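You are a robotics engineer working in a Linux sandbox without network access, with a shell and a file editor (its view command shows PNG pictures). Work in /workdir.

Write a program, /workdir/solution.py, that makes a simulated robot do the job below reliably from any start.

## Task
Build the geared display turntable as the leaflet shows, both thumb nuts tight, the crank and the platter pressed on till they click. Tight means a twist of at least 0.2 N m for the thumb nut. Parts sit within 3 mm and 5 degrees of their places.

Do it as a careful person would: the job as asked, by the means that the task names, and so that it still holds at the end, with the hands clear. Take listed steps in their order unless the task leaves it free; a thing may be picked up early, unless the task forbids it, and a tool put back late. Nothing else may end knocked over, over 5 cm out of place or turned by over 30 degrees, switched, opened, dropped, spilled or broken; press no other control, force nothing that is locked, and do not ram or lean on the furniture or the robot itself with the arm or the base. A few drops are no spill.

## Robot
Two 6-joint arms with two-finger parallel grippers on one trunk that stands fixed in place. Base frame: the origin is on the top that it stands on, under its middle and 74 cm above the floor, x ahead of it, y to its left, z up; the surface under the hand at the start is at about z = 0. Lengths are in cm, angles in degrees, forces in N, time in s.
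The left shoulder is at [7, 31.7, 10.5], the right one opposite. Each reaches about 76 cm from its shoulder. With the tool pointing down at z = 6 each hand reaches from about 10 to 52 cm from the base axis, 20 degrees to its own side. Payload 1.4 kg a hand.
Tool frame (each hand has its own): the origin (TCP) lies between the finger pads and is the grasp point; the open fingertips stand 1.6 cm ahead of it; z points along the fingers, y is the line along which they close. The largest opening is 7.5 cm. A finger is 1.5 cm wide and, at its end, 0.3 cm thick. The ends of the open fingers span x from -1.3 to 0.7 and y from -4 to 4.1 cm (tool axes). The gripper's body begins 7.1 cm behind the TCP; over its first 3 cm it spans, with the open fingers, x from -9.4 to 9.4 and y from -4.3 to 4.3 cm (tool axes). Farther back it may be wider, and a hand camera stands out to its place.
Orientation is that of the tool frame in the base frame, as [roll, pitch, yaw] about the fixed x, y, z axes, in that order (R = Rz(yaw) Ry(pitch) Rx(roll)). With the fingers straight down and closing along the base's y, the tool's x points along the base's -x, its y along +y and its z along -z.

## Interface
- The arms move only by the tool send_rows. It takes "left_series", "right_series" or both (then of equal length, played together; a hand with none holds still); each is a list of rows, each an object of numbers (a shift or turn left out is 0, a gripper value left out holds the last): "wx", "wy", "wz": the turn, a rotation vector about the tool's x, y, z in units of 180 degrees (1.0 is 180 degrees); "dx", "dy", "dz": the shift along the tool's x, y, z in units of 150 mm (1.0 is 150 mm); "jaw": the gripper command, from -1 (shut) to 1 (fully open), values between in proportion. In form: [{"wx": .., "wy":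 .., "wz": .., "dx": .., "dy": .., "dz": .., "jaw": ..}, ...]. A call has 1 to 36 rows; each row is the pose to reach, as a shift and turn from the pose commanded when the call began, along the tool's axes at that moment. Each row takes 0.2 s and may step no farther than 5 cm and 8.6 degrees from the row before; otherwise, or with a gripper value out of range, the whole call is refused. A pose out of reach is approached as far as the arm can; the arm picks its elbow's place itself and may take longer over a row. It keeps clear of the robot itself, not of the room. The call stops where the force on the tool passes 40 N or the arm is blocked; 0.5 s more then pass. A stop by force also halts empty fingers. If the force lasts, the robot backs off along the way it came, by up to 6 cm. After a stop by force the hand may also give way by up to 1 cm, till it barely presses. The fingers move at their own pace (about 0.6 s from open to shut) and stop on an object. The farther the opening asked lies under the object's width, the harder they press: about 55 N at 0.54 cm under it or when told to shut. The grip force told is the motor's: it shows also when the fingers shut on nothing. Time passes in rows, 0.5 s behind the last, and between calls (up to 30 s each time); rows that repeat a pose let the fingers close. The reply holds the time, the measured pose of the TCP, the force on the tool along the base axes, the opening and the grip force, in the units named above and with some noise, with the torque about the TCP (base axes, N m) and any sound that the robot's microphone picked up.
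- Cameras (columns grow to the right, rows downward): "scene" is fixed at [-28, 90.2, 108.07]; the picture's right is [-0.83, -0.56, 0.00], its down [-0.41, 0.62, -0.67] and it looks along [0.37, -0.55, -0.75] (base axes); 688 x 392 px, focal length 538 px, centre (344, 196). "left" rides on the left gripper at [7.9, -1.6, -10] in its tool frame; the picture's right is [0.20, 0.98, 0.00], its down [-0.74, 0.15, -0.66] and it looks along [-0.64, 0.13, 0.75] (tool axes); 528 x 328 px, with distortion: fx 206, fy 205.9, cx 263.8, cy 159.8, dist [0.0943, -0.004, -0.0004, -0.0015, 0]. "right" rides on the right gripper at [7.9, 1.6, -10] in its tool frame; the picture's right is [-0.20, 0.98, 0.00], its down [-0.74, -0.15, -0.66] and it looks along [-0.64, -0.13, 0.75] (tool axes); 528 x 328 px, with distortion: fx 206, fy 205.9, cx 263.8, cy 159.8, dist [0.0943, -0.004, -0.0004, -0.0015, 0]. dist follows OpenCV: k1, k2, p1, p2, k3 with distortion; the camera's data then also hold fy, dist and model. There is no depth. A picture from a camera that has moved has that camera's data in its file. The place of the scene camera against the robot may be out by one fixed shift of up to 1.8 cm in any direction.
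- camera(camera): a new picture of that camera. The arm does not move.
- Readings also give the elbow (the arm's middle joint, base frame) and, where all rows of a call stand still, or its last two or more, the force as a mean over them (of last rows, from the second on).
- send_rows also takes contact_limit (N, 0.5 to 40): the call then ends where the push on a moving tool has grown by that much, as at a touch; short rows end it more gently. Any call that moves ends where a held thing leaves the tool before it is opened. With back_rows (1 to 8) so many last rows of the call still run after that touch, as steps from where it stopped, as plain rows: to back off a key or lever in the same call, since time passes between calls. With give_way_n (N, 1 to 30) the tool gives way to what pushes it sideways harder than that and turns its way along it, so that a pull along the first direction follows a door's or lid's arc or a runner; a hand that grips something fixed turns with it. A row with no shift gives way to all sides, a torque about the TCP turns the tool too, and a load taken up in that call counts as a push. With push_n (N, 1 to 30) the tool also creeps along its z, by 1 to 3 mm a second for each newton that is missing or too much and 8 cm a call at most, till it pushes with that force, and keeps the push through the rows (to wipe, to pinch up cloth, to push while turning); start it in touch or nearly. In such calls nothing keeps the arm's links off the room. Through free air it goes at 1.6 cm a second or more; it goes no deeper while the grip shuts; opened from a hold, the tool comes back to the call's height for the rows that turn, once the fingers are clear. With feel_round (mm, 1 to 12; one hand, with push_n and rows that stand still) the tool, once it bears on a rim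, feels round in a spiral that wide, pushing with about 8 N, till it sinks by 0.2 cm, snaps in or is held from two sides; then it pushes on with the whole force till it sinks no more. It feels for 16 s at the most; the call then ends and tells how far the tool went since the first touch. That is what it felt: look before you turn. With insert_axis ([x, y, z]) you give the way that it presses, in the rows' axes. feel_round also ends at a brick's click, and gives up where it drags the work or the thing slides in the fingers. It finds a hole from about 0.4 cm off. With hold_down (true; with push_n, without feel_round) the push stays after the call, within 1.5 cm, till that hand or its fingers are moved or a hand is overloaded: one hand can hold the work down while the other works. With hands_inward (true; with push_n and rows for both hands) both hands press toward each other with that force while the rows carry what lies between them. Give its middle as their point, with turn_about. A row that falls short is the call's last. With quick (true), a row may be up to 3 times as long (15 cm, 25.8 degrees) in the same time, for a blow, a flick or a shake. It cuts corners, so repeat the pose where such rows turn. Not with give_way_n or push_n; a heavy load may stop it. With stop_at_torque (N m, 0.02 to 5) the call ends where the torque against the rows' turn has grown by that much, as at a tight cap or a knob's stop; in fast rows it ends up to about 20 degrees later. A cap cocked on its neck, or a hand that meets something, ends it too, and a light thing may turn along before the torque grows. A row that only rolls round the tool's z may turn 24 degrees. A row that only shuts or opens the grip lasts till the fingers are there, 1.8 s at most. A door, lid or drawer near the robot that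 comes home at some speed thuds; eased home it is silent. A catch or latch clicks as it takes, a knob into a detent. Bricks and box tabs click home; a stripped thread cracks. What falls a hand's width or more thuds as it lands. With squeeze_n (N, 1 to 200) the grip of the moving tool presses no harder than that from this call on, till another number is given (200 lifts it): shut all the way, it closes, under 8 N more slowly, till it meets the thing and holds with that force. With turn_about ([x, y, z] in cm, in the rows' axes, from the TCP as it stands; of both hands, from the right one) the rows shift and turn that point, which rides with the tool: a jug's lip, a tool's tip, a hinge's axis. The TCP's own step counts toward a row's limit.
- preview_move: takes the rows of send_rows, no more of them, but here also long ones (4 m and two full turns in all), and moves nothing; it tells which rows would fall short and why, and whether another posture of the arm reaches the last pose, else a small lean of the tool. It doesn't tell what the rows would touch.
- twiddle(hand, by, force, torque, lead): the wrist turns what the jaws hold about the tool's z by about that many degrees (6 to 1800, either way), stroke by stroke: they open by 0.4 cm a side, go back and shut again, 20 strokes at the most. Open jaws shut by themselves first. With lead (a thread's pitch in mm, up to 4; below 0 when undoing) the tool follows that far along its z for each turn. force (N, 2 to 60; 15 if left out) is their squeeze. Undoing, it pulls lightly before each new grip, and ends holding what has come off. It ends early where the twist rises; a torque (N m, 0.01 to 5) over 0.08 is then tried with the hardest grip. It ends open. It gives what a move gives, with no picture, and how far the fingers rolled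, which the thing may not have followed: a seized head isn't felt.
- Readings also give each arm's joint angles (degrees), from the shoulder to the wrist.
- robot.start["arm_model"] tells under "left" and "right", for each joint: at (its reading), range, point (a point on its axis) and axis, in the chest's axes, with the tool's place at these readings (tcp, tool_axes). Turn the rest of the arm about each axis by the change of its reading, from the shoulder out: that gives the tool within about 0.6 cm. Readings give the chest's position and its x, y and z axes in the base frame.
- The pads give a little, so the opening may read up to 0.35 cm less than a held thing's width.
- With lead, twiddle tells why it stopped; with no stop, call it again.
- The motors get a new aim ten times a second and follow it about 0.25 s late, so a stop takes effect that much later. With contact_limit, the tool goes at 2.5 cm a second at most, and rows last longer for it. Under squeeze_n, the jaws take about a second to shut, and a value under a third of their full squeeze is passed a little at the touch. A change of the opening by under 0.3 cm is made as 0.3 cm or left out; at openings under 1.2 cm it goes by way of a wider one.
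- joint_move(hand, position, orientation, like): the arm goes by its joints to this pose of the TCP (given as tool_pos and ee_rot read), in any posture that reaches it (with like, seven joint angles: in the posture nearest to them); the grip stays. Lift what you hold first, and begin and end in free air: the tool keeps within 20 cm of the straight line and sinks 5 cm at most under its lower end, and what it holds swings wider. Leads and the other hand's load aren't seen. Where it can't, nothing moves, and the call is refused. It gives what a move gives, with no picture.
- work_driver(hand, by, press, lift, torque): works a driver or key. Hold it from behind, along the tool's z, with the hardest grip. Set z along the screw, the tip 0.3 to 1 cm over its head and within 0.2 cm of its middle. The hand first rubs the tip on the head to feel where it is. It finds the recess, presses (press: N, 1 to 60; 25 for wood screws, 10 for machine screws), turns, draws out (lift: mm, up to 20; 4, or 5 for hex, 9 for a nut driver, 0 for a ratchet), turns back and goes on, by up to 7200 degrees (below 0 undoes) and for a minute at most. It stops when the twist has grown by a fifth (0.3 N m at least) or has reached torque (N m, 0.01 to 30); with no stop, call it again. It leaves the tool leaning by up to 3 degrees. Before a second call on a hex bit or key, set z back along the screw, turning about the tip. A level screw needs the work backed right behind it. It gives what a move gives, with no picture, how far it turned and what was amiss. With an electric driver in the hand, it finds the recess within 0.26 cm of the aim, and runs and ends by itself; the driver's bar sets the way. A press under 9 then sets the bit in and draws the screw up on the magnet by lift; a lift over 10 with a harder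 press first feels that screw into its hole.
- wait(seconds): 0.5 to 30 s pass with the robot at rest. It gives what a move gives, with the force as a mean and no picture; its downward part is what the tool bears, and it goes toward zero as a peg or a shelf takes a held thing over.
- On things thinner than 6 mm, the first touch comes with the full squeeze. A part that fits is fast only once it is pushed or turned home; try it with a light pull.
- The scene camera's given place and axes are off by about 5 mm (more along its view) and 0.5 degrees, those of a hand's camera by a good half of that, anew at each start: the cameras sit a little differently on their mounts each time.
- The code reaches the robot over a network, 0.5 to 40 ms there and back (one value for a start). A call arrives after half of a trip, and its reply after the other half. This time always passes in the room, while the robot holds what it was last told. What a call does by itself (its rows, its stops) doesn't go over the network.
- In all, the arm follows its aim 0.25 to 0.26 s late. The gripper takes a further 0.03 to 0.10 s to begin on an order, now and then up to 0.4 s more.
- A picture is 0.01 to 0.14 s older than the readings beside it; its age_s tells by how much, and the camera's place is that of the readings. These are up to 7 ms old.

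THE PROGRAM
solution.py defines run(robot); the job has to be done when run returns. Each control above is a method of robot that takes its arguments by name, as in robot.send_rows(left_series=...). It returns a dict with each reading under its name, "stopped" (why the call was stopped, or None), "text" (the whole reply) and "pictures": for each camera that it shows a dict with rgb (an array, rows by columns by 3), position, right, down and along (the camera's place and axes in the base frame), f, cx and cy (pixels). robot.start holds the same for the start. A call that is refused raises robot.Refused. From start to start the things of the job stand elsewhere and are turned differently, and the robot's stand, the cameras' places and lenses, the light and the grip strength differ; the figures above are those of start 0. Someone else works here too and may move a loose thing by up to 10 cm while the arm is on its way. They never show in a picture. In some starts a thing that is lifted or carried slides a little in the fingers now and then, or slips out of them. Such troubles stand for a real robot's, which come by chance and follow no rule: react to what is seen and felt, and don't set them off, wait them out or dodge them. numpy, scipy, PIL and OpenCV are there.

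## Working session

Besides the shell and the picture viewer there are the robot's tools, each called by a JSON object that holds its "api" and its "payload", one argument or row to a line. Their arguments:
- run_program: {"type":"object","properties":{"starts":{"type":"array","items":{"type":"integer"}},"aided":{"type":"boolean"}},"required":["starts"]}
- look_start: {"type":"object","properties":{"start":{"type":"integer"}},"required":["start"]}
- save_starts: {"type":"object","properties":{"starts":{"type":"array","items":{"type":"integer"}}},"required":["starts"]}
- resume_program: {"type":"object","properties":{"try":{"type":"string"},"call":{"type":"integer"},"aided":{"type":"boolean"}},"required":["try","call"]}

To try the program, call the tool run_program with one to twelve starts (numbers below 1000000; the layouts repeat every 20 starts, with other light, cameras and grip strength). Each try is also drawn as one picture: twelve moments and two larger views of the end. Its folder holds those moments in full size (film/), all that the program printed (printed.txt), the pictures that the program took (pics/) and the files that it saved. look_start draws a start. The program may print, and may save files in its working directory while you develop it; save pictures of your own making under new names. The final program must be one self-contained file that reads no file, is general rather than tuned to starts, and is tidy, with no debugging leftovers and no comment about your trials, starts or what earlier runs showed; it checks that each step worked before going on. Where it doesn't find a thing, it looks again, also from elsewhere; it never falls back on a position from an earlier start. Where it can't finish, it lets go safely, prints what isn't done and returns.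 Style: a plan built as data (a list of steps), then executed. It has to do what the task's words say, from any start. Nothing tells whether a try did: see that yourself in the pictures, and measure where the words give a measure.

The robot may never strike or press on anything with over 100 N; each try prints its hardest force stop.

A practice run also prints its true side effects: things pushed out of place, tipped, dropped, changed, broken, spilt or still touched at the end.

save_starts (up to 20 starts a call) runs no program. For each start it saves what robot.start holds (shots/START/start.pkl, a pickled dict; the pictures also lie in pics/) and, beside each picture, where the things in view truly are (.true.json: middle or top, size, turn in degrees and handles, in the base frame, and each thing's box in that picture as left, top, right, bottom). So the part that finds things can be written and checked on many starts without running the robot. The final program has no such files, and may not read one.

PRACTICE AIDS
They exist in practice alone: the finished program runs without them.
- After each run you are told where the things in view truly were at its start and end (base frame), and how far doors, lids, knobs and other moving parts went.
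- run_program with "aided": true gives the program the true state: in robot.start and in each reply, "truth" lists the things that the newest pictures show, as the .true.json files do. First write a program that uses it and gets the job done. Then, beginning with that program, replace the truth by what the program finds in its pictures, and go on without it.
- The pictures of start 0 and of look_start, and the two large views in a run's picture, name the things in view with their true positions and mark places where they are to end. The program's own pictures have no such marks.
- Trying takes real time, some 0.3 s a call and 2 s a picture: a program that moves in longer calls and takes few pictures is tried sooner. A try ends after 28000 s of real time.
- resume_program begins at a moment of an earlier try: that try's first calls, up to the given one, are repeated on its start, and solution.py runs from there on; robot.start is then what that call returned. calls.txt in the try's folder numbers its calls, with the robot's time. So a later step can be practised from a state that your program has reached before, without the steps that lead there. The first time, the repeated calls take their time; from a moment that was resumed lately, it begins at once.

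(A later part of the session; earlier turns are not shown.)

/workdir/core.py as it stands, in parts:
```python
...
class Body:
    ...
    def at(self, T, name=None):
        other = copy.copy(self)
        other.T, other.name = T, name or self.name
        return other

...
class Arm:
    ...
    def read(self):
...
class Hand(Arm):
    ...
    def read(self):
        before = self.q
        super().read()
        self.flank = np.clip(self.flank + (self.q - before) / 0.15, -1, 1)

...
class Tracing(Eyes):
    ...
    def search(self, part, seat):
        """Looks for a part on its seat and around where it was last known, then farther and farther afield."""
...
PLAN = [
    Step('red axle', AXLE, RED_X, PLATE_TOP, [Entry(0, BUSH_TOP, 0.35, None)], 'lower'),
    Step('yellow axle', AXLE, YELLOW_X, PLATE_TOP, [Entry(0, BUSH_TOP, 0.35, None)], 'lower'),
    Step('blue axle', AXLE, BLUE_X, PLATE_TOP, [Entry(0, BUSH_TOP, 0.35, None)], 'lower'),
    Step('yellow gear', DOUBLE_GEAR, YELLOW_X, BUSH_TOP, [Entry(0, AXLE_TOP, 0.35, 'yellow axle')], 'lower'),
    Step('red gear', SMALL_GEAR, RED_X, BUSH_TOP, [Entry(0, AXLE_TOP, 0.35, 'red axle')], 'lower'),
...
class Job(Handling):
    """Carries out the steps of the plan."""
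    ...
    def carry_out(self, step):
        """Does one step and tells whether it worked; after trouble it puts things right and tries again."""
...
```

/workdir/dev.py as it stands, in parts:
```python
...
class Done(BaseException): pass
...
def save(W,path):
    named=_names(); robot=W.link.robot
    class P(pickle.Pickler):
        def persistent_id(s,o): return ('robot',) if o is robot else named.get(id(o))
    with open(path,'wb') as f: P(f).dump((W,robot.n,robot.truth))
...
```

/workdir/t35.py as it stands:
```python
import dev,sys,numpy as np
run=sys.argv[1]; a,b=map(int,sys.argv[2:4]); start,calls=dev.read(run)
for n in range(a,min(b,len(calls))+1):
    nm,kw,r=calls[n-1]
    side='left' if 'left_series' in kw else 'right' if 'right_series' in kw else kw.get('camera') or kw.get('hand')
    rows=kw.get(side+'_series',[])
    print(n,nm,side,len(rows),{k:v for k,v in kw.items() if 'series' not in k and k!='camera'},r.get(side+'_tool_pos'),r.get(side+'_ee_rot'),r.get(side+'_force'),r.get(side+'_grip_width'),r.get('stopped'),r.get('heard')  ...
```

```bash
cd /workdir; sed -n '/STEP 8/,$p' runs/034_start77/log.txt | grep -v leeway | cut -c1-170; grep -c leeway runs/034_start*/log.txt
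```

```text
STEP 8 bridge 565 1046 245
  grip 2 ('right', [-2.4, 0.0, -0.3], 10, 87.36, 73.4)
   stands 597 True [20.44, -22.7, 1.46] 0.47 err [-1.27, -0.2, 0.02]
   stands 600 True [20.41, -22.77, 1.4] 0.53 err [-1.29, -0.27, -0.04]
   stands 602 True [20.38, -22.77, 1.42] 0.82 err [-1.32, -0.27, -0.03]
  pick 593 605 2.51
  post 609 True [20.65, 24.88, 15.98]
   held 611 2 0.75 [0.08, 0.03, 8.58] 1.12 err [0.08, 0.04, 0.13] tilt 1.0 [2.52, 0.01, 0.91] *
   held 621 2 0.74 [-0.13, -0.2, 8.18] 1.6 err [0.13, -0.02, 0.13] tilt 1.0 [2.52, 0.01, 0.9] 
   held 625 2 0.77 [-0.06, -0.04, 7.56] 0.52 err [0.14, 0.02, 0.12] tilt 0.0 [2.52, 0.01, 0.89] 
   held 629 2 0.79 [0.01, -0.05, 7.57] 0.47 err [0.08, 0.08, 0.13] tilt 0.0 [2.51, 0.01, 0.89] 
   held 634 2 0.76 [0.2, -0.07, 6.73] 0.91 err [0.17, 0.03, 0.38] tilt 1.0 [2.54, 0.01, 0.86] 
  enter 619 634 [0.2, -0.07, 6.73] 0.91 err [0.17, 0.03, 0.38] tilt 1.0
   held 636 2 0.74 [0.11, -0.06, 6.54] 1.04 err [0.07, 0.04, 0.19] tilt 1.0 [2.53, 0.01, 0.88] 
   held 648 2 0.72 [-0.05, -0.04, 6.44] 0.74 err [0.14, 0.02, 0.2] tilt 1.0 [2.51, 0.0, 0.9] 
   held 659 2 0.76 [0.03, 0.06, 6.33] 0.71 err [0.02, 0.06, 0.18] tilt 1.0 [2.52, 0.0, 0.89] 
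   held 668 2 0.70 [-0.04, -0.07, 6.6] 0.68 err [0.03, 0.06, 0.15] tilt 1.0 [2.5, 0.0, 0.89] 
   held 679 2 0.78 [0.1, 0.04, 5.78] 1.53 err [0.09, 0.04, 0.13] tilt 2.0 [2.53, 0.0, 0.87] 
  enter 634 679 [0.1, 0.04, 5.78] 1.53 err [0.09, 0.04, 0.13] tilt 2.0
   held 681 2 0.77 [0.11, 0.04, 5.77] 1.57 err [0.1, 0.05, 0.12] tilt 2.0 [2.53, 0.0, 0.87] 
   held 695 2 0.79 [-0.01, 0.06, 5.88] 1.15 err [0.11, -0.0, 0.13] tilt 1.0 [2.52, -0.0, 0.88] 
   held 709 2 0.76 [-0.04, -0.04, 5.69] 1.31 err [0.05, -0.01, 0.14] tilt 1.0 [2.51, -0.01, 0.89] 
   held 723 2 0.79 [-0.02, 0.05, 5.69] 0.75 err [0.08, 0.08, 0.14] tilt 1.0 [2.52, -0.01, 0.89] 
   held 740 2 0.76 [-0.04, 0.07, 6.14] 0.62 err [0.09, 0.0, 0.19] tilt 0.0 [2.52, -0.01, 0.88] 
   held 743 2 0.78 [0.03, 0.06, 6.18] 0.55 err [0.03, 0.06, 0.13] tilt 0.0 [2.52, -0.01, 0.88] 
   held 757 2 0.78 [-0.19, 0.07, 6.13] 0.99 err [0.13, 0.06, 0.18] tilt 1.0 [2.52, -0.01, 0.89] 
   held 770 2 0.77 [-0.21, 0.11, 6.1] 1.05 err [0.14, 0.0, 0.15] tilt 1.0 [2.52, -0.01, 0.89] 
   held 784 2 0.78 [-0.23, 0.13, 6.1] 1.01 err [0.12, 0.02, 0.15] tilt 1.0 [2.52, -0.01, 0.89] 
   held 801 2 0.76 [-0.25, 0.15, 6.1] 0.9 err [0.1, 0.04, 0.15] tilt 1.0 [2.52, -0.01, 0.9] 
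   held 804 2 0.73 [-0.23, 0.14, 6.34] 0.86 err [0.12, 0.04, 0.19] tilt 1.0 [2.52, -0.01, 0.9] 
   held 819 2 0.75 [0.0, -0.0, 6.06] 1.48 err [0.1, 0.03, 0.11] tilt 1.0 [2.53, -0.01, 0.9] 
   held 833 2 0.76 [0.02, 0.02, 6.06] 1.42 err [0.12, 0.05, 0.12] tilt 1.0 [2.54, -0.01, 0.88] 
   held 847 2 0.77 [-0.08, 0.1, 6.06] 1.3 err [0.05, 0.04, 0.11] tilt 1.0 [2.52, -0.01, 0.9] 
   held 864 2 0.75 [-0.11, 0.1, 6.06] 1.27 err [0.02, 0.03, 0.12] tilt 1.0 [2.52, -0.01, 0.91] 
   held 867 2 0.74 [-0.06, 0.1, 6.37] 1.28 err [0.07, 0.03, 0.12] tilt 1.0 [2.52, -0.01, 0.91] 
   held 877 2 0.79 [0.02, 0.16, 5.86] 0.87 err [0.06, 0.07, 0.12] tilt 1.0 [2.53, -0.01, 0.9] 
   held 883 2 0.76 [-0.05, -0.06, 5.85] 1.35 err [0.05, -0.03, 0.2] tilt 1.0 [2.51, -0.01, 0.91] 
   held 888 2 0.78 [0.0, 0.07, 5.85] 1.05 err [0.04, -0.03, 0.2] tilt 1.0 [2.53, -0.01, 0.9] 
   held 895 2 0.75 [0.14, 0.01, 4.91] 0.84 err [0.04, -0.01, 0.16] tilt 1.0 [2.53, -0.01, 0.92] 
  enter 679 895 [0.14, 0.01, 4.91] 0.84 err [0.04, -0.01, 0.16] tilt 1.0
   held 902 2 0.74 [0.08, 0.02, 4.73] 0.55 err [0.08, 0.03, 0.18] tilt 0.0 [2.54, -0.02, 0.93] 
   held 910 2 0.72 [0.05, 0.03, 4.52] 1.48 err [0.05, 0.04, 0.17] tilt 2.0 [2.55, -0.02, 0.97] 
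  lower 895 910 [0.05, 0.03, 4.52] 1.48 err [0.05, 0.04, 0.17] tilt 2.0
  let_go 910 915 [0.04, 0.04, 4.51] 1.54 err [0.05, 0.04, 0.16] tilt 2.0
STEP 9 first thumb nut 915 1690 339
  grip 2 None
  grip 1 ('right', [0.0, 0.0, 0.45], 0, 23.89, 23.89)
   stands 920 True [26.76, -20.83, 0.4] 1.71 err [-1.22, -0.53, -0.1]
   stands 923 True [26.76, -20.82, 0.36] 2.45 err [-1.22, -0.51, -0.14]
   stands 925 True [26.76, -20.78, 0.36] 2.54 err [-1.22, -0.46, -0.14]
  pick 917 939 2.47
  set_down 939 949 [20.68, 7.97, 0.17]
   study 949 956 [20.68, 7.97, 0.17] [True, True, True]
  search 949 956 [20.86, 7.83, 0.02] 0.7 err [-0.84, -0.26, 0.02, 54.0, 0.7, 0.0]
  grip 2 None
   study 963 969 [20.86, 7.83, 0.02] [True, True, True]
  search 963 969 [20.88, 7.86, 0.02] 0.42 err [-0.82, -0.24, 0.02, 54.0, 0.42, 0.0]
  grip 2 None
  grip 1 ('right', [0.0, 0.0, 0.45], 0, 68.54, 68.54)
   stands 974 True [20.87, 7.95, -0.01] 0.84 err [-0.83, -0.14, -0.01]
   stands 977 True [20.83, 7.97, -0.03] 1.21 err [-0.86, -0.12, -0.02]
   stands 979 True [20.8, 7.99, -0.0] 1.17 err [-0.89, -0.09, -0.0]
  pick 971 989 2.47
  set_down 989 1000 [20.68, 8.13, 0.02]
   study 1000 1007 [20.68, 8.13, 0.02] [True, True, True]
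  search 1000 1007 [20.81, 8.04, 0.01] 1.32 err [-0.88, -0.25, 0.01, 53.99, 1.32, 0.0]
  grip 2 None
   study 1014 1020 [20.81, 8.04, 0.01] [True, True, True]
  search 1014 1020 [20.81, 8.03, 0.01] 1.43 err [-0.87, -0.26, 0.02, 53.99, 1.43, 0.0]
  grip 2 None
  grip 1 ('left', [0.0, 0.0, 0.45], 0, -55.98, -55.98)
   stands 1024 True [20.77, 7.98, -0.03] 1.87 err [-0.9, -0.32, -0.03]
   stands 1027 True [20.75, 7.97, -0.05] 2.49 err [-0.92, -0.34, -0.05]
   stands 1029 True [20.76, 7.96, -0.01] 2.47 err [-0.91, -0.36, -0.01]
  pick 1022 1035 2.47
  set_down 1035 1044 [20.57, 9.05, 0.04]
   study 1044 1050 [20.57, 9.05, 0.04] [True, True, True]
  search 1044 1050 [20.63, 9.11, 0.02] 0.96 err [-0.85, -0.29, 0.02, 53.0, 0.96, 0.0]
  grip 2 None
   study 1057 1063 [20.63, 9.11, 0.02] [True, True, True]
  search 1057 1063 [20.66, 9.08, 0.0] 0.38 err [-0.84, -0.32, 0.0, 53.0, 0.38, 0.0]
  grip 2 None
  grip 1 ('right', [0.0, 0.0, 0.45], 0, 54.43, 69.43)
   stands 1068 True [20.62, 9.18, -0.01] 0.85 err [-0.88, -0.22, -0.01]
   stands 1071 True [20.59, 9.21, -0.02] 1.34 err [-0.9, -0.17, -0.02]
   stands 1073 True [20.59, 9.22, 0.01] 1.17 err [-0.91, -0.16, 0.01]
  pick 1065 1082 2.41
  set_down 1082 1093 [21.17, 8.2, 0.02]
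   study 1093 1100 [21.17, 8.2, 0.02] [True, True, True]
  search 1093 1100 [21.16, 8.17, 0.02] 0.99 err [-0.83, -0.22, 0.02, 38.0, 0.99, 0.0]
  grip 2 None
   study 1107 1113 [21.16, 8.17, 0.02] [True, True, True]
  search 1107 1113 [21.17, 8.13, 0.01] 0.81 err [-0.82, -0.27, 0.01, 38.0, 0.81, 0.0]
  grip 2 None
  grip 1 ('right', [0.0, 0.0, 0.45], 0, 83.29, 68.29)
   stands 1118 True [21.14, 8.31, 0.01] 1.14 err [-0.85, -0.08, 0.01]
   stands 1121 True [21.1, 8.29, -0.01] 1.1 err [-0.89, -0.1, -0.01]
   stands 1123 True [21.09, 8.29, 0.02] 1.35 err [-0.9, -0.1, 0.02]
  pick 1115 1125 2.47
  set_down 1125 1134 [20.72, 8.21, 0.05]
   study 1134 1141 [20.72, 8.21, 0.05] [True, True, True]
  search 1134 1141 [20.8, 8.19, 0.02] 0.61 err [-0.9, -0.31, 0.02, 52.0, 0.61, 0.0]
  grip 2 None
   study 1148 1154 [20.8, 8.19, 0.02] [True, True, True]
  search 1148 1154 [20.78, 8.25, 0.01] 1.1 err [-0.9, -0.25, 0.01, 52.0, 1.1, 0.0]
  grip 2 None
  grip 1 ('left', [0.0, 0.0, 0.45], 0, -40.77, -55.77)
   stands 1158 True [20.77, 8.19, -0.04] 1.62 err [-0.91, -0.31, -0.04]
   stands 1161 True [20.77, 8.17, -0.09] 2.26 err [-0.9, -0.34, -0.09]
   stands 1163 True [20.77, 8.15, -0.07] 2.32 err [-0.9, -0.36, -0.06]
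  pick 1156 1172 2.43
  set_down 1172 1181 [20.46, 8.92, 0.0]
   study 1181 1187 [20.46, 8.92, 0.0] [True, True, True]
  search 1181 1187 [20.66, 9.03, 0.0] 0.44 err [-0.84, -0.28, 0.01, 66.0, 0.44, 0.0]
  grip 2 None
runs/034_start75/log.txt:52
runs/034_start77/log.txt:39
runs/034_start95/log.txt:52
runs/034_start97/log.txt:40
```

View /workdir/runs/034_start77/film.png

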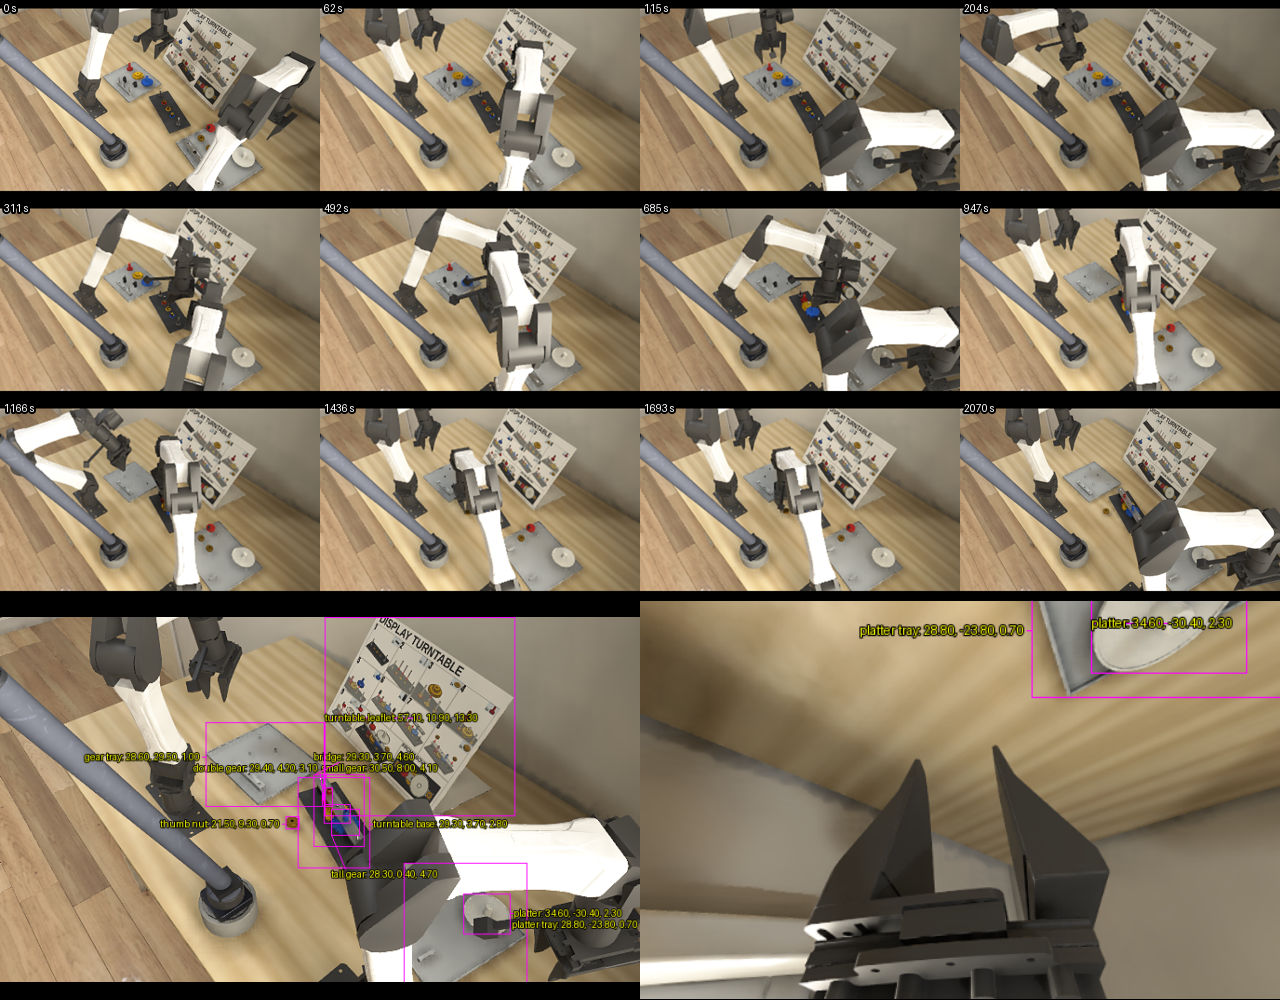

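```bash
cd /workdir && python - <<'E'
import glob,re,numpy as np,dev
for f in sorted(glob.glob('runs/02[6-9]_start*/log.txt')+glob.glob('runs/034*/log.txt')):
    t=open(f).read(); m=re.search(r'STEP 8.*?(STEP 9|$)',t,re.S)
    if not m: continue
    s=m[0]; en=re.findall(r'(enter|lower|let_go) (\d+) (\d+) (\[.*?\]) ([\d.]+) err (\[.*?\]) tilt ([\d.]+)',s)
    g=re.search(r'grip.*',s)[0]
    print(f[5:16],g[5:].replace(' ',''),[int(e[2])-int(e[1]) for e in en],' z',[round(eval(e[3])[2]-eval(e[5])[2],2) for e in en[2:]],'tilt',[e[6] for e in en[2:]], 'ex',[eval(e[5])[0] for e in en[:3]])
E
python t35.py 034_start77 679 743 | cut -c1-130 | grep -v camera
```

```text
026_start40 11.21('left',[-2.4,0.0,-0.3],0,-92.25,-40.16) []  z [] tilt [] ex []
026_start42 12.0('right',[-2.4,0.0,-0.3],0,89.45,340.27) [15, 31, 30, 4, 5]  z [4.85, 4.15, 4.15] tilt ['1.0', '1.0', '0.0'] ex [-0.05, -0.09, -0.08]
026_start43 11.41('right',[-2.4,0.0,-0.3],0,91.4,91.12) []  z [] tilt [] ex []
026_start46 11.89('right',[-2.4,0.0,-0.3],0,84.4,170.67) [31, 32, 25, 6, 5]  z [5.05, 4.15, 4.14] tilt ['1.0', '1.0', '0.0'] ex [0.02, 0.04, 0.08]
026_start48 11.81('right',[-2.4,0.0,-0.3],0,86.18,353.53) []  z [] tilt [] ex []
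027_start47 10.35('right',[-2.4,0.0,-0.3],0,-87.59,38.29) [14, 35, 30, 3, 5]  z [5.15, 4.15, 4.14] tilt ['2.0', '0.0', '0.0'] ex [-0.08, -0.08, -0.04]
027_start49 7.14('right',[-4.5,0.0,-0.3],-10,-79.63,72.81) [17, 57, 14, 5, 5]  z [4.75, 4.15, 4.15] tilt ['1.0', '0.0', '0.0'] ex [-0.12, -0.07, -0.08]
027_start50 11.17('left',[-2.4,0.0,-0.3],0,-95.96,5.03) [14, 15, 10, 11, 5]  z [5.04, 4.15, 4.15] tilt ['2.0', '2.0', '0.0'] ex [0.02, 0.0, 0.0]
027_start51 10.96('right',[-2.4,0.0,-0.3],0,92.62,357.52) [17, 61, 42, 4, 5]  z [5.05, 4.14, 4.15] tilt ['1.0', '0.0', '0.0'] ex [0.02, -0.03, 0.05]
027_start52 10.65('right',[-4.5,0.0,-0.3],0,86.69,181.5) [23, 61, 31, 10, 5]  z [5.04, 4.25, 4.14] tilt ['1.0', '1.0', '0.0'] ex [0.02, -0.02, -0.0]
027_start53 11.21('right',[-2.4,0.0,-0.3],0,80.06,339.35) [21, 56, 28, 6, 5]  z [5.24, 4.15, 4.15] tilt ['1.0', '1.0', '0.0'] ex [0.1, 0.07, 0.11]
027_start54 10.34('right',[-2.4,0.0,-0.3],0,-87.81,172.09) [20, 61, 29, 14, 5]  z [4.85, 4.05, 4.15] tilt ['0.0', '0.0', '0.0'] ex [-0.05, -0.08, -0.11]
027_start55 9.9('left',[-2.4,0.0,-0.3],20,-98.22,19.55) [23, 27, 22, 5, 5]  z [4.85, 4.14, 4.14] tilt ['1.0', '1.0', '0.0'] ex [-0.0, -0.05, -0.0]
027_start56 11.0('right',[-4.5,0.0,-0.3],0,91.72,358.53) [24, 34, 49, 27, 5]  z [5.15, 4.15, 4.15] tilt ['2.0', '0.0', '0.0'] ex [0.09, 0.04, 0.08]
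027_start57 10.21('right',[-2.4,0.0,-0.3],10,79.02,73.14) [28, 60, 115, 30, 57, 72, 7, 5]  z [5.25, 6.35, 5.45, 5.05, 4.14, 4.14] tilt ['2.0', '1.0', '2.0', '1.0', '0.0', '0.0'] ex [0.05, 0.09, 0.09]
029_start64 2('right',[-2.4,0.0,-0.3],0,90.95,6.52) [35, 14, 10, 5, 5]  z [4.85, 4.14, 4.15] tilt ['1.0', '0.0', '0.0'] ex [0.02, 0.01, -0.0]
029_start66 2('left',[-2.4,0.0,-0.3],10,-95.78,-9.48) [22, 28, 19, 5, 5]  z [5.05, 4.25, 4.15] tilt ['2.0', '1.0', '0.0'] ex [0.0, -0.05, -0.07]
034_start75 2('left',[-2.4,0.0,-0.3],20,-98.28,19.54) [27, 52, 11, 6, 5]  z [4.75, 4.15, 4.15] tilt ['1.0', '0.0', '0.0'] ex [-0.0, -0.02, 0.03]
034_start77 2('right',[-2.4,0.0,-0.3],10,87.36,73.4) [15, 45, 216, 15, 5]  z [4.75, 4.35, 4.35] tilt ['1.0', '2.0', '2.0'] ex [0.17, 0.09, 0.04]
034_start95 2('left',[-2.4,0.0,-0.3],20,-98.16,19.5) [18, 18, 38, 4, 5]  z [4.75, 4.15, 4.15] tilt ['2.0', '1.0', '0.0'] ex [0.02, -0.02, 0.06]
034_start97 2('left',[-2.4,0.0,-0.3],20,-100.59,-106.4) [24, 61, 15, 5, 5]  z [4.95, 4.15, 4.15] tilt ['1.0', '1.0', '0.0'] ex [-0.04, -0.02, -0.09]
682 send_rows right 2 {} [29.24, 7.41, 7.37] [178.0, 13.5, -105.8] [1.2, 1.6, -0.6] 2.51 None 
683 send_rows right 2 {} [29.23, 7.39, 7.38] [178.1, 13.4, -105.8] [0.6, 0.6, -2.4] 2.51 None 
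684 send_rows right 2 {} [29.23, 7.39, 7.4] [178.1, 13.4, -105.8] [1.4, 2.2, 0.1] 2.51 None 
685 send_rows right 2 {} [29.2, 7.41, 7.4] [178.1, 13.4, -105.8] [0.1, 1.0, -2.7] 2.51 None 
686 send_rows right 2 {} [29.24, 7.38, 7.35] [178.1, 13.4, -105.8] [0.9, 2.5, 0.4] 2.51 None 
687 send_rows right 2 {} [29.21, 7.39, 7.51] [178.2, 13.6, -105.7] [2.6, 3.1, -0.3] 2.51 None 
688 send_rows right 2 {} [29.2, 7.42, 7.47] [178.1, 13.6, -105.7] [1.3, 1.9, 1.4] 2.51 None 
689 send_rows right 2 {} [29.22, 7.38, 7.46] [178.4, 13.4, -105.7] [-0.1, 0.6, -0.7] 2.51 None 
690 send_rows right 2 {} [29.23, 7.38, 7.45] [178.4, 13.5, -105.7] [1.0, -1.2, -0.7] 2.51 None 
691 send_rows right 2 {} [29.22, 7.39, 7.46] [178.3, 13.5, -105.7] [0.8, 0.4, -0.2] 2.51 None 
692 send_rows right 2 {} [29.2, 7.39, 7.5] [178.4, 13.5, -105.7] [0.4, -0.1, -1.6] 2.51 None 
693 send_rows right 2 {} [29.19, 7.45, 7.47] [178.4, 13.6, -105.6] [1.3, 1.4, 0.1] 2.51 None 
696 send_rows right 2 {} [29.15, 7.47, 7.47] [178.3, 13.6, -105.6] [1.6, 2.4, 0.9] 2.51 None 
697 send_rows right 2 {} [29.18, 7.43, 7.45] [178.3, 13.5, -105.7] [1.2, 1.3, 0.0] 2.51 None 
698 send_rows right 2 {} [29.12, 7.48, 7.42] [178.3, 13.6, -105.6] [1.4, 2.3, 0.2] 2.51 None 
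699 send_rows right 2 {} [29.19, 7.46, 7.48] [178.4, 13.6, -105.6] [1.5, 3.0, 0.0] 2.51 None 
700 send_rows right 2 {} [29.2, 7.44, 7.43] [178.1, 13.6, -105.7] [1.4, 3.1, 0.9] 2.51 None 
701 send_rows right 2 {} [29.22, 7.43, 7.48] [178.1, 13.7, -105.7] [2.1, 2.7, -0.1] 2.51 None 
702 send_rows right 2 {} [29.2, 7.43, 7.43] [178.0, 13.7, -105.8] [1.7, 2.3, 1.2] 2.51 None 
703 send_rows right 2 {} [29.2, 7.43, 7.47] [177.9, 13.7, -105.8] [1.1, 1.1, -0.4] 2.51 None 
704 send_rows right 2 {} [29.1, 7.46, 7.4] [177.7, 13.7, -105.7] [1.3, 2.6, -0.1] 2.51 None 
705 send_rows right 2 {} [29.18, 7.43, 7.36] [178.1, 13.7, -105.7] [2.6, 3.9, -0.4] 2.51 None 
706 send_rows right 2 {} [29.09, 7.49, 7.35] [177.9, 13.7, -105.7] [2.1, 3.8, -0.6] 2.51 None 
707 send_rows right 2 {} [29.17, 7.42, 7.36] [178.1, 13.6, -105.7] [1.5, 2.7, -0.7] 2.51 None 
710 send_rows right 2 {} [29.2, 7.39, 7.36] [178.3, 13.6, -105.7] [1.3, 3.1, -0.4] 2.51 None 
711 send_rows right 2 {} [29.25, 7.35, 7.39] [178.3, 13.6, -105.8] [1.2, 0.7, -2.3] 2.51 None 
712 send_rows right 2 {} [29.22, 7.38, 7.42] [178.1, 13.7, -105.8] [2.1, 1.9, -0.2] 2.51 None 
713 send_rows right 2 {} [29.27, 7.37, 7.7] [178.3, 14.1, -105.8] [3.4, 4.7, 0.6] 2.51 None 
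714 send_rows right 2 {} [29.18, 7.39, 7.55] [178.2, 14.0, -105.7] [1.3, 2.5, -0.1] 2.51 None 
715 send_rows right 2 {} [29.27, 7.3, 7.54] [178.5, 13.8, -105.9] [0.4, 1.8, 0.3] 2.51 None 
716 send_rows right 2 {} [29.22, 7.33, 7.52] [178.1, 14.0, -105.9] [-0.8, -0.7, -0.7] 2.51 None 
717 send_rows right 2 {} [29.21, 7.35, 7.51] [178.0, 14.0, -105.9] [-0.9, -1.4, -0.6] 2.51 None 
718 send_rows right 2 {} [29.23, 7.33, 7.54] [178.2, 14.0, -106.0] [1.7, 3.7, 1.0] 2.51 None 
719 send_rows right 2 {} [29.09, 7.28, 7.3] [178.0, 13.7, -106.0] [1.7, 3.3, 0.6] 2.51 None 
720 send_rows right 2 {} [29.21, 7.42, 7.39] [178.4, 14.0, -105.8] [2.6, 4.6, 0.0] 2.51 None 
721 send_rows right 2 {} [29.23, 7.4, 7.39] [178.5, 14.0, -105.8] [2.1, 3.6, 0.8] 2.51 None 
724 send_rows right 2 {} [29.2, 7.41, 7.4] [178.3, 14.1, -105.9] [2.2, 3.3, -0.6] 2.51 None 
725 send_rows right 2 {} [29.24, 7.37, 7.39] [178.4, 14.1, -105.9] [0.6, 0.7, -1.0] 2.51 None 
726 send_rows right 2 {} [29.21, 7.4, 7.4] [178.2, 14.2, -105.9] [-0.6, 0.2, -1.4] 2.51 None 
727 send_rows right 2 {} [29.23, 7.39, 7.44] [178.3, 14.1, -105.9] [2.6, 3.6, 0.1] 2.51 None 
728 send_rows right 2 {} [29.21, 7.4, 7.45] [178.2, 14.2, -105.9] [1.2, 2.9, -1.1] 2.51 None 
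729 send_rows right 2 {} [29.24, 7.37, 7.46] [178.2, 14.2, -106.0] [1.3, 3.1, -1.5] 2.51 None 
730 send_rows right 2 {} [29.19, 7.41, 7.48] [178.1, 14.3, -105.9] [1.3, 2.1, -2.0] 2.51 None 
731 send_rows right 2 {} [29.25, 7.43, 8.05] [178.3, 15.0, -105.9] [2.5, 2.3, -0.3] 2.51 None 
732 send_rows right 2 {} [29.24, 7.41, 7.9] [178.3, 14.9, -105.9] [0.3, 0.7, 0.6] 2.51 None 
733 send_rows right 2 {} [29.26, 7.39, 7.88] [179.0, 14.6, -105.8] [-0.5, 0.1, 0.3] 2.51 None 
734 send_rows right 2 {} [29.29, 7.39, 7.89] [178.8, 14.7, -105.8] [0.2, 0.0, 0.7] 2.51 None 
735 send_rows right 2 {} [29.24, 7.4, 7.73] [178.5, 14.6, -105.9] [-2.0, -0.9, 1.7] 2.51 None 
736 send_rows right 2 {} [29.28, 7.38, 7.73] [178.5, 14.7, -105.9] [0.1, 0.7, 4.0] 2.51 None 
737 send_rows right 2 {} [29.25, 7.4, 7.71] [178.5, 14.6, -105.9] [-0.1, -1.1, 3.1] 2.51 None 
738 send_rows right 2 {} [29.24, 7.39, 7.67] [178.5, 14.6, -105.9] [0.0, 0.1, 4.8] 2.51 None 
741 send_rows right 5 {} [29.25, 7.3, 7.82] [178.5, 14.5, -105.9] [-1.8, -2.0, -2.4] 2.51 None 
```

```bash
cd /workdir && python - <<'E'
import dev,numpy as np,cv2
s,c=dev.read('034_start77'); last=None
for n,(nm,kw,r) in enumerate(c,1):
    if 880<n<960:
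        for t in r.get('truth') or []:
            if t['name']=='bridge' and str(t)!=last: print(n,t); last=str(t)
for n in range(895,916):
    nm,kw,r=c[n-1]; print(n,nm,r.get('right_tool_pos'),r.get('right_ee_rot'),r.get('right_force'),r.get('right_ft_torque'),r.get('right_grip_width'))
print([ (t['name'],t['centre'],t['tilt'],t.get('foot_top_z')) for t in c[914][2]['truth']+c[913][2]['truth'] if abs(t['centre'][1]-4)<11])
ims=[list(c[n-1][2]['pictures'].values())[0]['rgb'] for n in (914,915,952,954)  if c[n-1][0]=='camera']
im=np.vstack([np.hstack(ims[:2]),np.hstack((ims+ims)[2:4])]); cv2.imwrite('v/a.png',cv2.resize(im,None,fx=1.5,fy=1.5,interpolation=cv2.INTER_CUBIC)[...,::-1])
E
```

```text
881 {'name': 'bridge', 'centre': [29.3, 3.8, 5.9], 'size': [20.0, 2.6, 0.5], 'yaw': -106.0, 'tilt': 1, 'foot_top_z': [5.5, 6.3]}
886 {'name': 'bridge', 'centre': [29.4, 3.8, 5.9], 'size': [20.0, 2.6, 0.5], 'yaw': -106.0, 'tilt': 1, 'foot_top_z': [5.6, 6.3]}
888 {'name': 'bridge', 'centre': [29.4, 3.7, 5.9], 'size': [20.0, 2.6, 0.5], 'yaw': -106.0, 'tilt': 1, 'foot_top_z': [5.6, 6.3]}
889 {'name': 'bridge', 'centre': [29.3, 3.8, 5.9], 'size': [20.0, 2.6, 0.5], 'yaw': -106.0, 'tilt': 1, 'foot_top_z': [5.6, 6.3]}
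890 {'name': 'bridge', 'centre': [29.4, 3.7, 5.9], 'size': [20.0, 2.6, 0.5], 'yaw': -106.0, 'tilt': 1, 'foot_top_z': [5.6, 6.3]}
891 {'name': 'bridge', 'centre': [29.4, 3.7, 5.9], 'size': [20.0, 2.6, 0.5], 'yaw': -106.0, 'tilt': 0, 'foot_top_z': [5.5, 6.2]}
892 {'name': 'bridge', 'centre': [29.3, 3.7, 5.8], 'size': [20.0, 2.6, 0.5], 'yaw': -107.0, 'tilt': 0, 'foot_top_z': [5.5, 6.1]}
893 {'name': 'bridge', 'centre': [29.3, 3.6, 5.0], 'size': [20.0, 2.6, 0.5], 'yaw': -106.0, 'tilt': 1, 'foot_top_z': [4.6, 5.4]}
896 {'name': 'bridge', 'centre': [29.3, 3.7, 4.8], 'size': [20.0, 2.6, 0.5], 'yaw': -106.0, 'tilt': 0, 'foot_top_z': [4.6, 5.1]}
900 {'name': 'bridge', 'centre': [29.3, 3.7, 4.8], 'size': [20.0, 2.6, 0.5], 'yaw': -106.0, 'tilt': 0, 'foot_top_z': [4.5, 5.1]}
903 {'name': 'bridge', 'centre': [29.3, 3.7, 4.6], 'size': [20.0, 2.6, 0.5], 'yaw': -106.0, 'tilt': 2, 'foot_top_z': [4.1, 5.1]}
895 camera None None None None None
896 send_rows [29.09, 7.37, 6.39] [178.6, 13.9, -105.9] [0.9, 2.1, 3.5] [0.18, 0.01, 0.06] 2.51
897 send_rows [29.14, 7.32, 6.3] [178.4, 13.9, -106.0] [-0.2, -1.8, 2.0] [0.17, -0.03, 0.04] 2.51
898 send_rows [29.11, 7.34, 6.27] [178.4, 13.9, -106.0] [-1.7, -2.1, 2.8] [0.18, -0.07, -0.01] 2.51
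899 send_rows [29.16, 7.3, 6.24] [178.3, 13.8, -106.0] [-1.3, -2.0, 2.2] [0.19, -0.06, 0.02] 2.51
900 send_rows [29.12, 7.31, 6.23] [178.4, 13.8, -106.0] [-0.3, -1.4, 4.3] [0.26, -0.03, 0.02] 2.51
901 camera None None None None None
902 camera None None None None None
903 send_rows [29.12, 7.37, 6.17] [178.5, 13.9, -105.9] [1.6, 1.5, 5.0] [0.23, -0.04, 0.04] 2.51
904 send_rows [29.16, 7.33, 6.17] [178.4, 13.9, -106.0] [-1.0, -2.4, 1.1] [0.16, -0.04, 0.01] 2.51
905 send_rows [29.14, 7.34, 6.14] [178.4, 13.9, -106.0] [-1.9, -2.1, 2.9] [0.17, -0.03, 0.05] 2.51
906 send_rows [29.11, 7.33, 6.1] [178.3, 13.9, -105.9] [-0.9, -2.2, 2.3] [0.22, -0.04, 0.02] 2.51
907 send_rows [29.1, 7.33, 6.08] [178.4, 13.8, -105.9] [-0.2, -0.1, 6.9] [0.14, 0.02, 0.08] 2.51
908 send_rows [29.07, 7.39, 6.05] [178.3, 13.8, -105.9] [-0.5, -1.4, 7.4] [0.1, -0.01, 0.04] 2.51
909 camera None None None None None
910 camera None None None None None
911 send_rows [29.14, 7.37, 6.2] [178.4, 14.0, -106.0] [1.0, 2.7, 2.9] [-0.11, -0.01, 0.03] 2.51
912 send_rows [29.1, 7.27, 6.09] [178.4, 13.8, -106.0] [1.6, 2.3, 1.1] [0.0, 0.01, 0.02] 4.01
913 send_rows [29.16, 7.24, 9.09] [178.4, 13.9, -106.0] [-3.1, -4.0, -1.0] [0.02, -0.02, 0.01] 4.01
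914 camera None None None None None
915 camera None None None None None
[('turntable base', [29.3, 3.7, 2.8], 0, [0.0, 5.6]), ('axle', [30.5, 8.0, 3.1], 0, [0.9, 5.2]), ('axle', [29.4, 4.2, 3.1], 0, [0.9, 5.2]), ('axle', [28.3, 0.4, 3.1], 0, [0.9, 5.2]), ('small gear', [30.5, 8.0, 4.1], 0, [2.2, 6.0]), ('double gear', [29.4, 4.2, 3.1], 0, [2.2, 4.0]), ('tall gear', [28.3, 0.4, 4.7], 0, [2.2, 7.2]), ('spacer', [26.8, -4.7, 2.9], 0, [1.6, 4.1]), ('spacer', [31.7, 12.2, 2.9], 0, [1.6, 4.1]), ('bridge', [29.3, 3.7, 4.6], 2, [4.1, 5.1]), ('turntable leaflet', [57.1, 10.9, 13.3], 0, [0.0, 26.5]), ('turntable base', [29.3, 3.7, 2.8], 0, [0.0, 5.6]), ('axle', [30.5, 8.0, 3.1], 0, [0.9, 5.2]), ('axle', [29.4, 4.2, 3.1], 0, [0.9, 5.2]), ('axle', [28.3, 0.4, 3.1], 0, [0.9, 5.2]), ('small gear', [30.5, 8.0, 4.1], 0, [2.2, 6.0]), ('double gear', [29.4, 4.2, 3.1], 0, [2.2, 4.0]), ('tall gear', [28.3, 0.4, 4.7], 0, [2.2, 7.2]), ('spacer', [26.8, -4.7, 2.9], 0, [1.6, 4.1]), ('spacer', [31.7, 12.2, 2.9], 0, [1.6, 4.1]), ('bridge', [29.3, 3.7, 4.6], 2, [4.1, 5.1]), ('turntable leaflet', [57.1, 10.9, 13.3], 0, [0.0, 26.5])]
```

View /workdir/v/a.png

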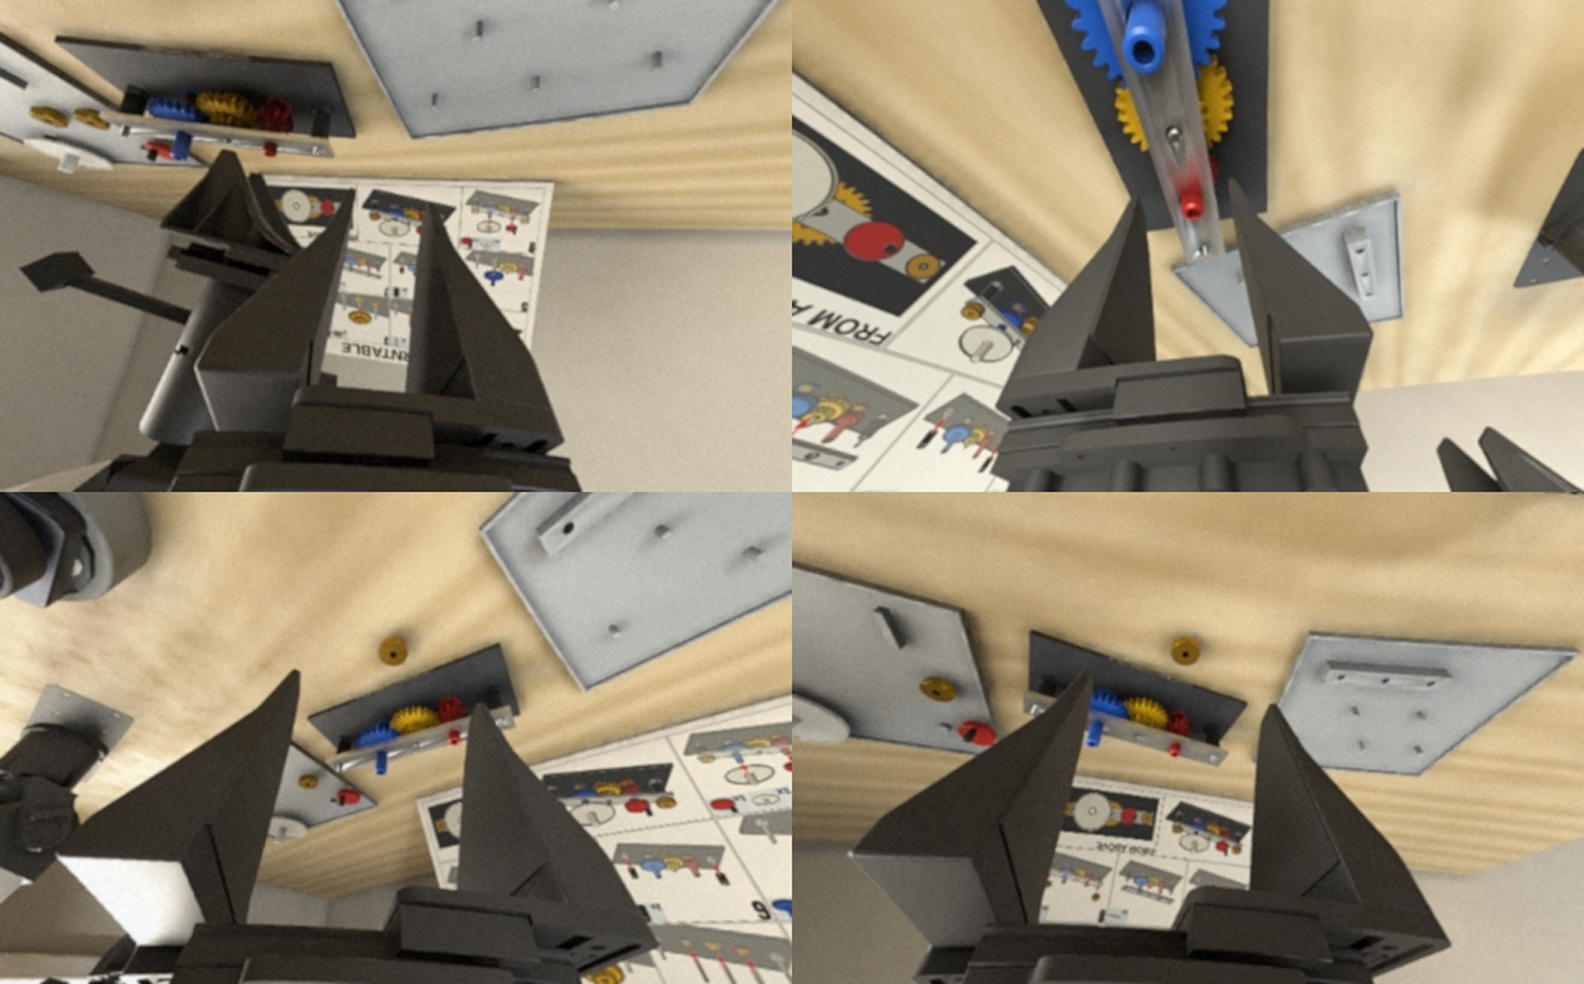

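```bash
cd /workdir && cmp core.py runs/034_start77/core_used.py && cat > t57.py <<'E'
import dev,core,sys
for run in sys.argv[1:]:
    W,R=dev.at(run,8); orig=core.Job.enter
    def enter(s,step,part,entry):
        if entry is step.entries[2]: dev.save(s,f'runs/{run}/state81.pkl'); print(run,R.n); raise dev.Done()
        return orig(s,step,part,entry)
    core.Job.enter=enter
    try: W.carry_out(core.PLAN[8])
    except dev.Done as e: print(e)
    core.Job.enter=orig
E
python t57.py 034_start77 034_start97 034_start95 034_start75; cp -r src old/src_034
```

```text
034_start77 679

034_start97 677

034_start95 588

034_start75 601
```

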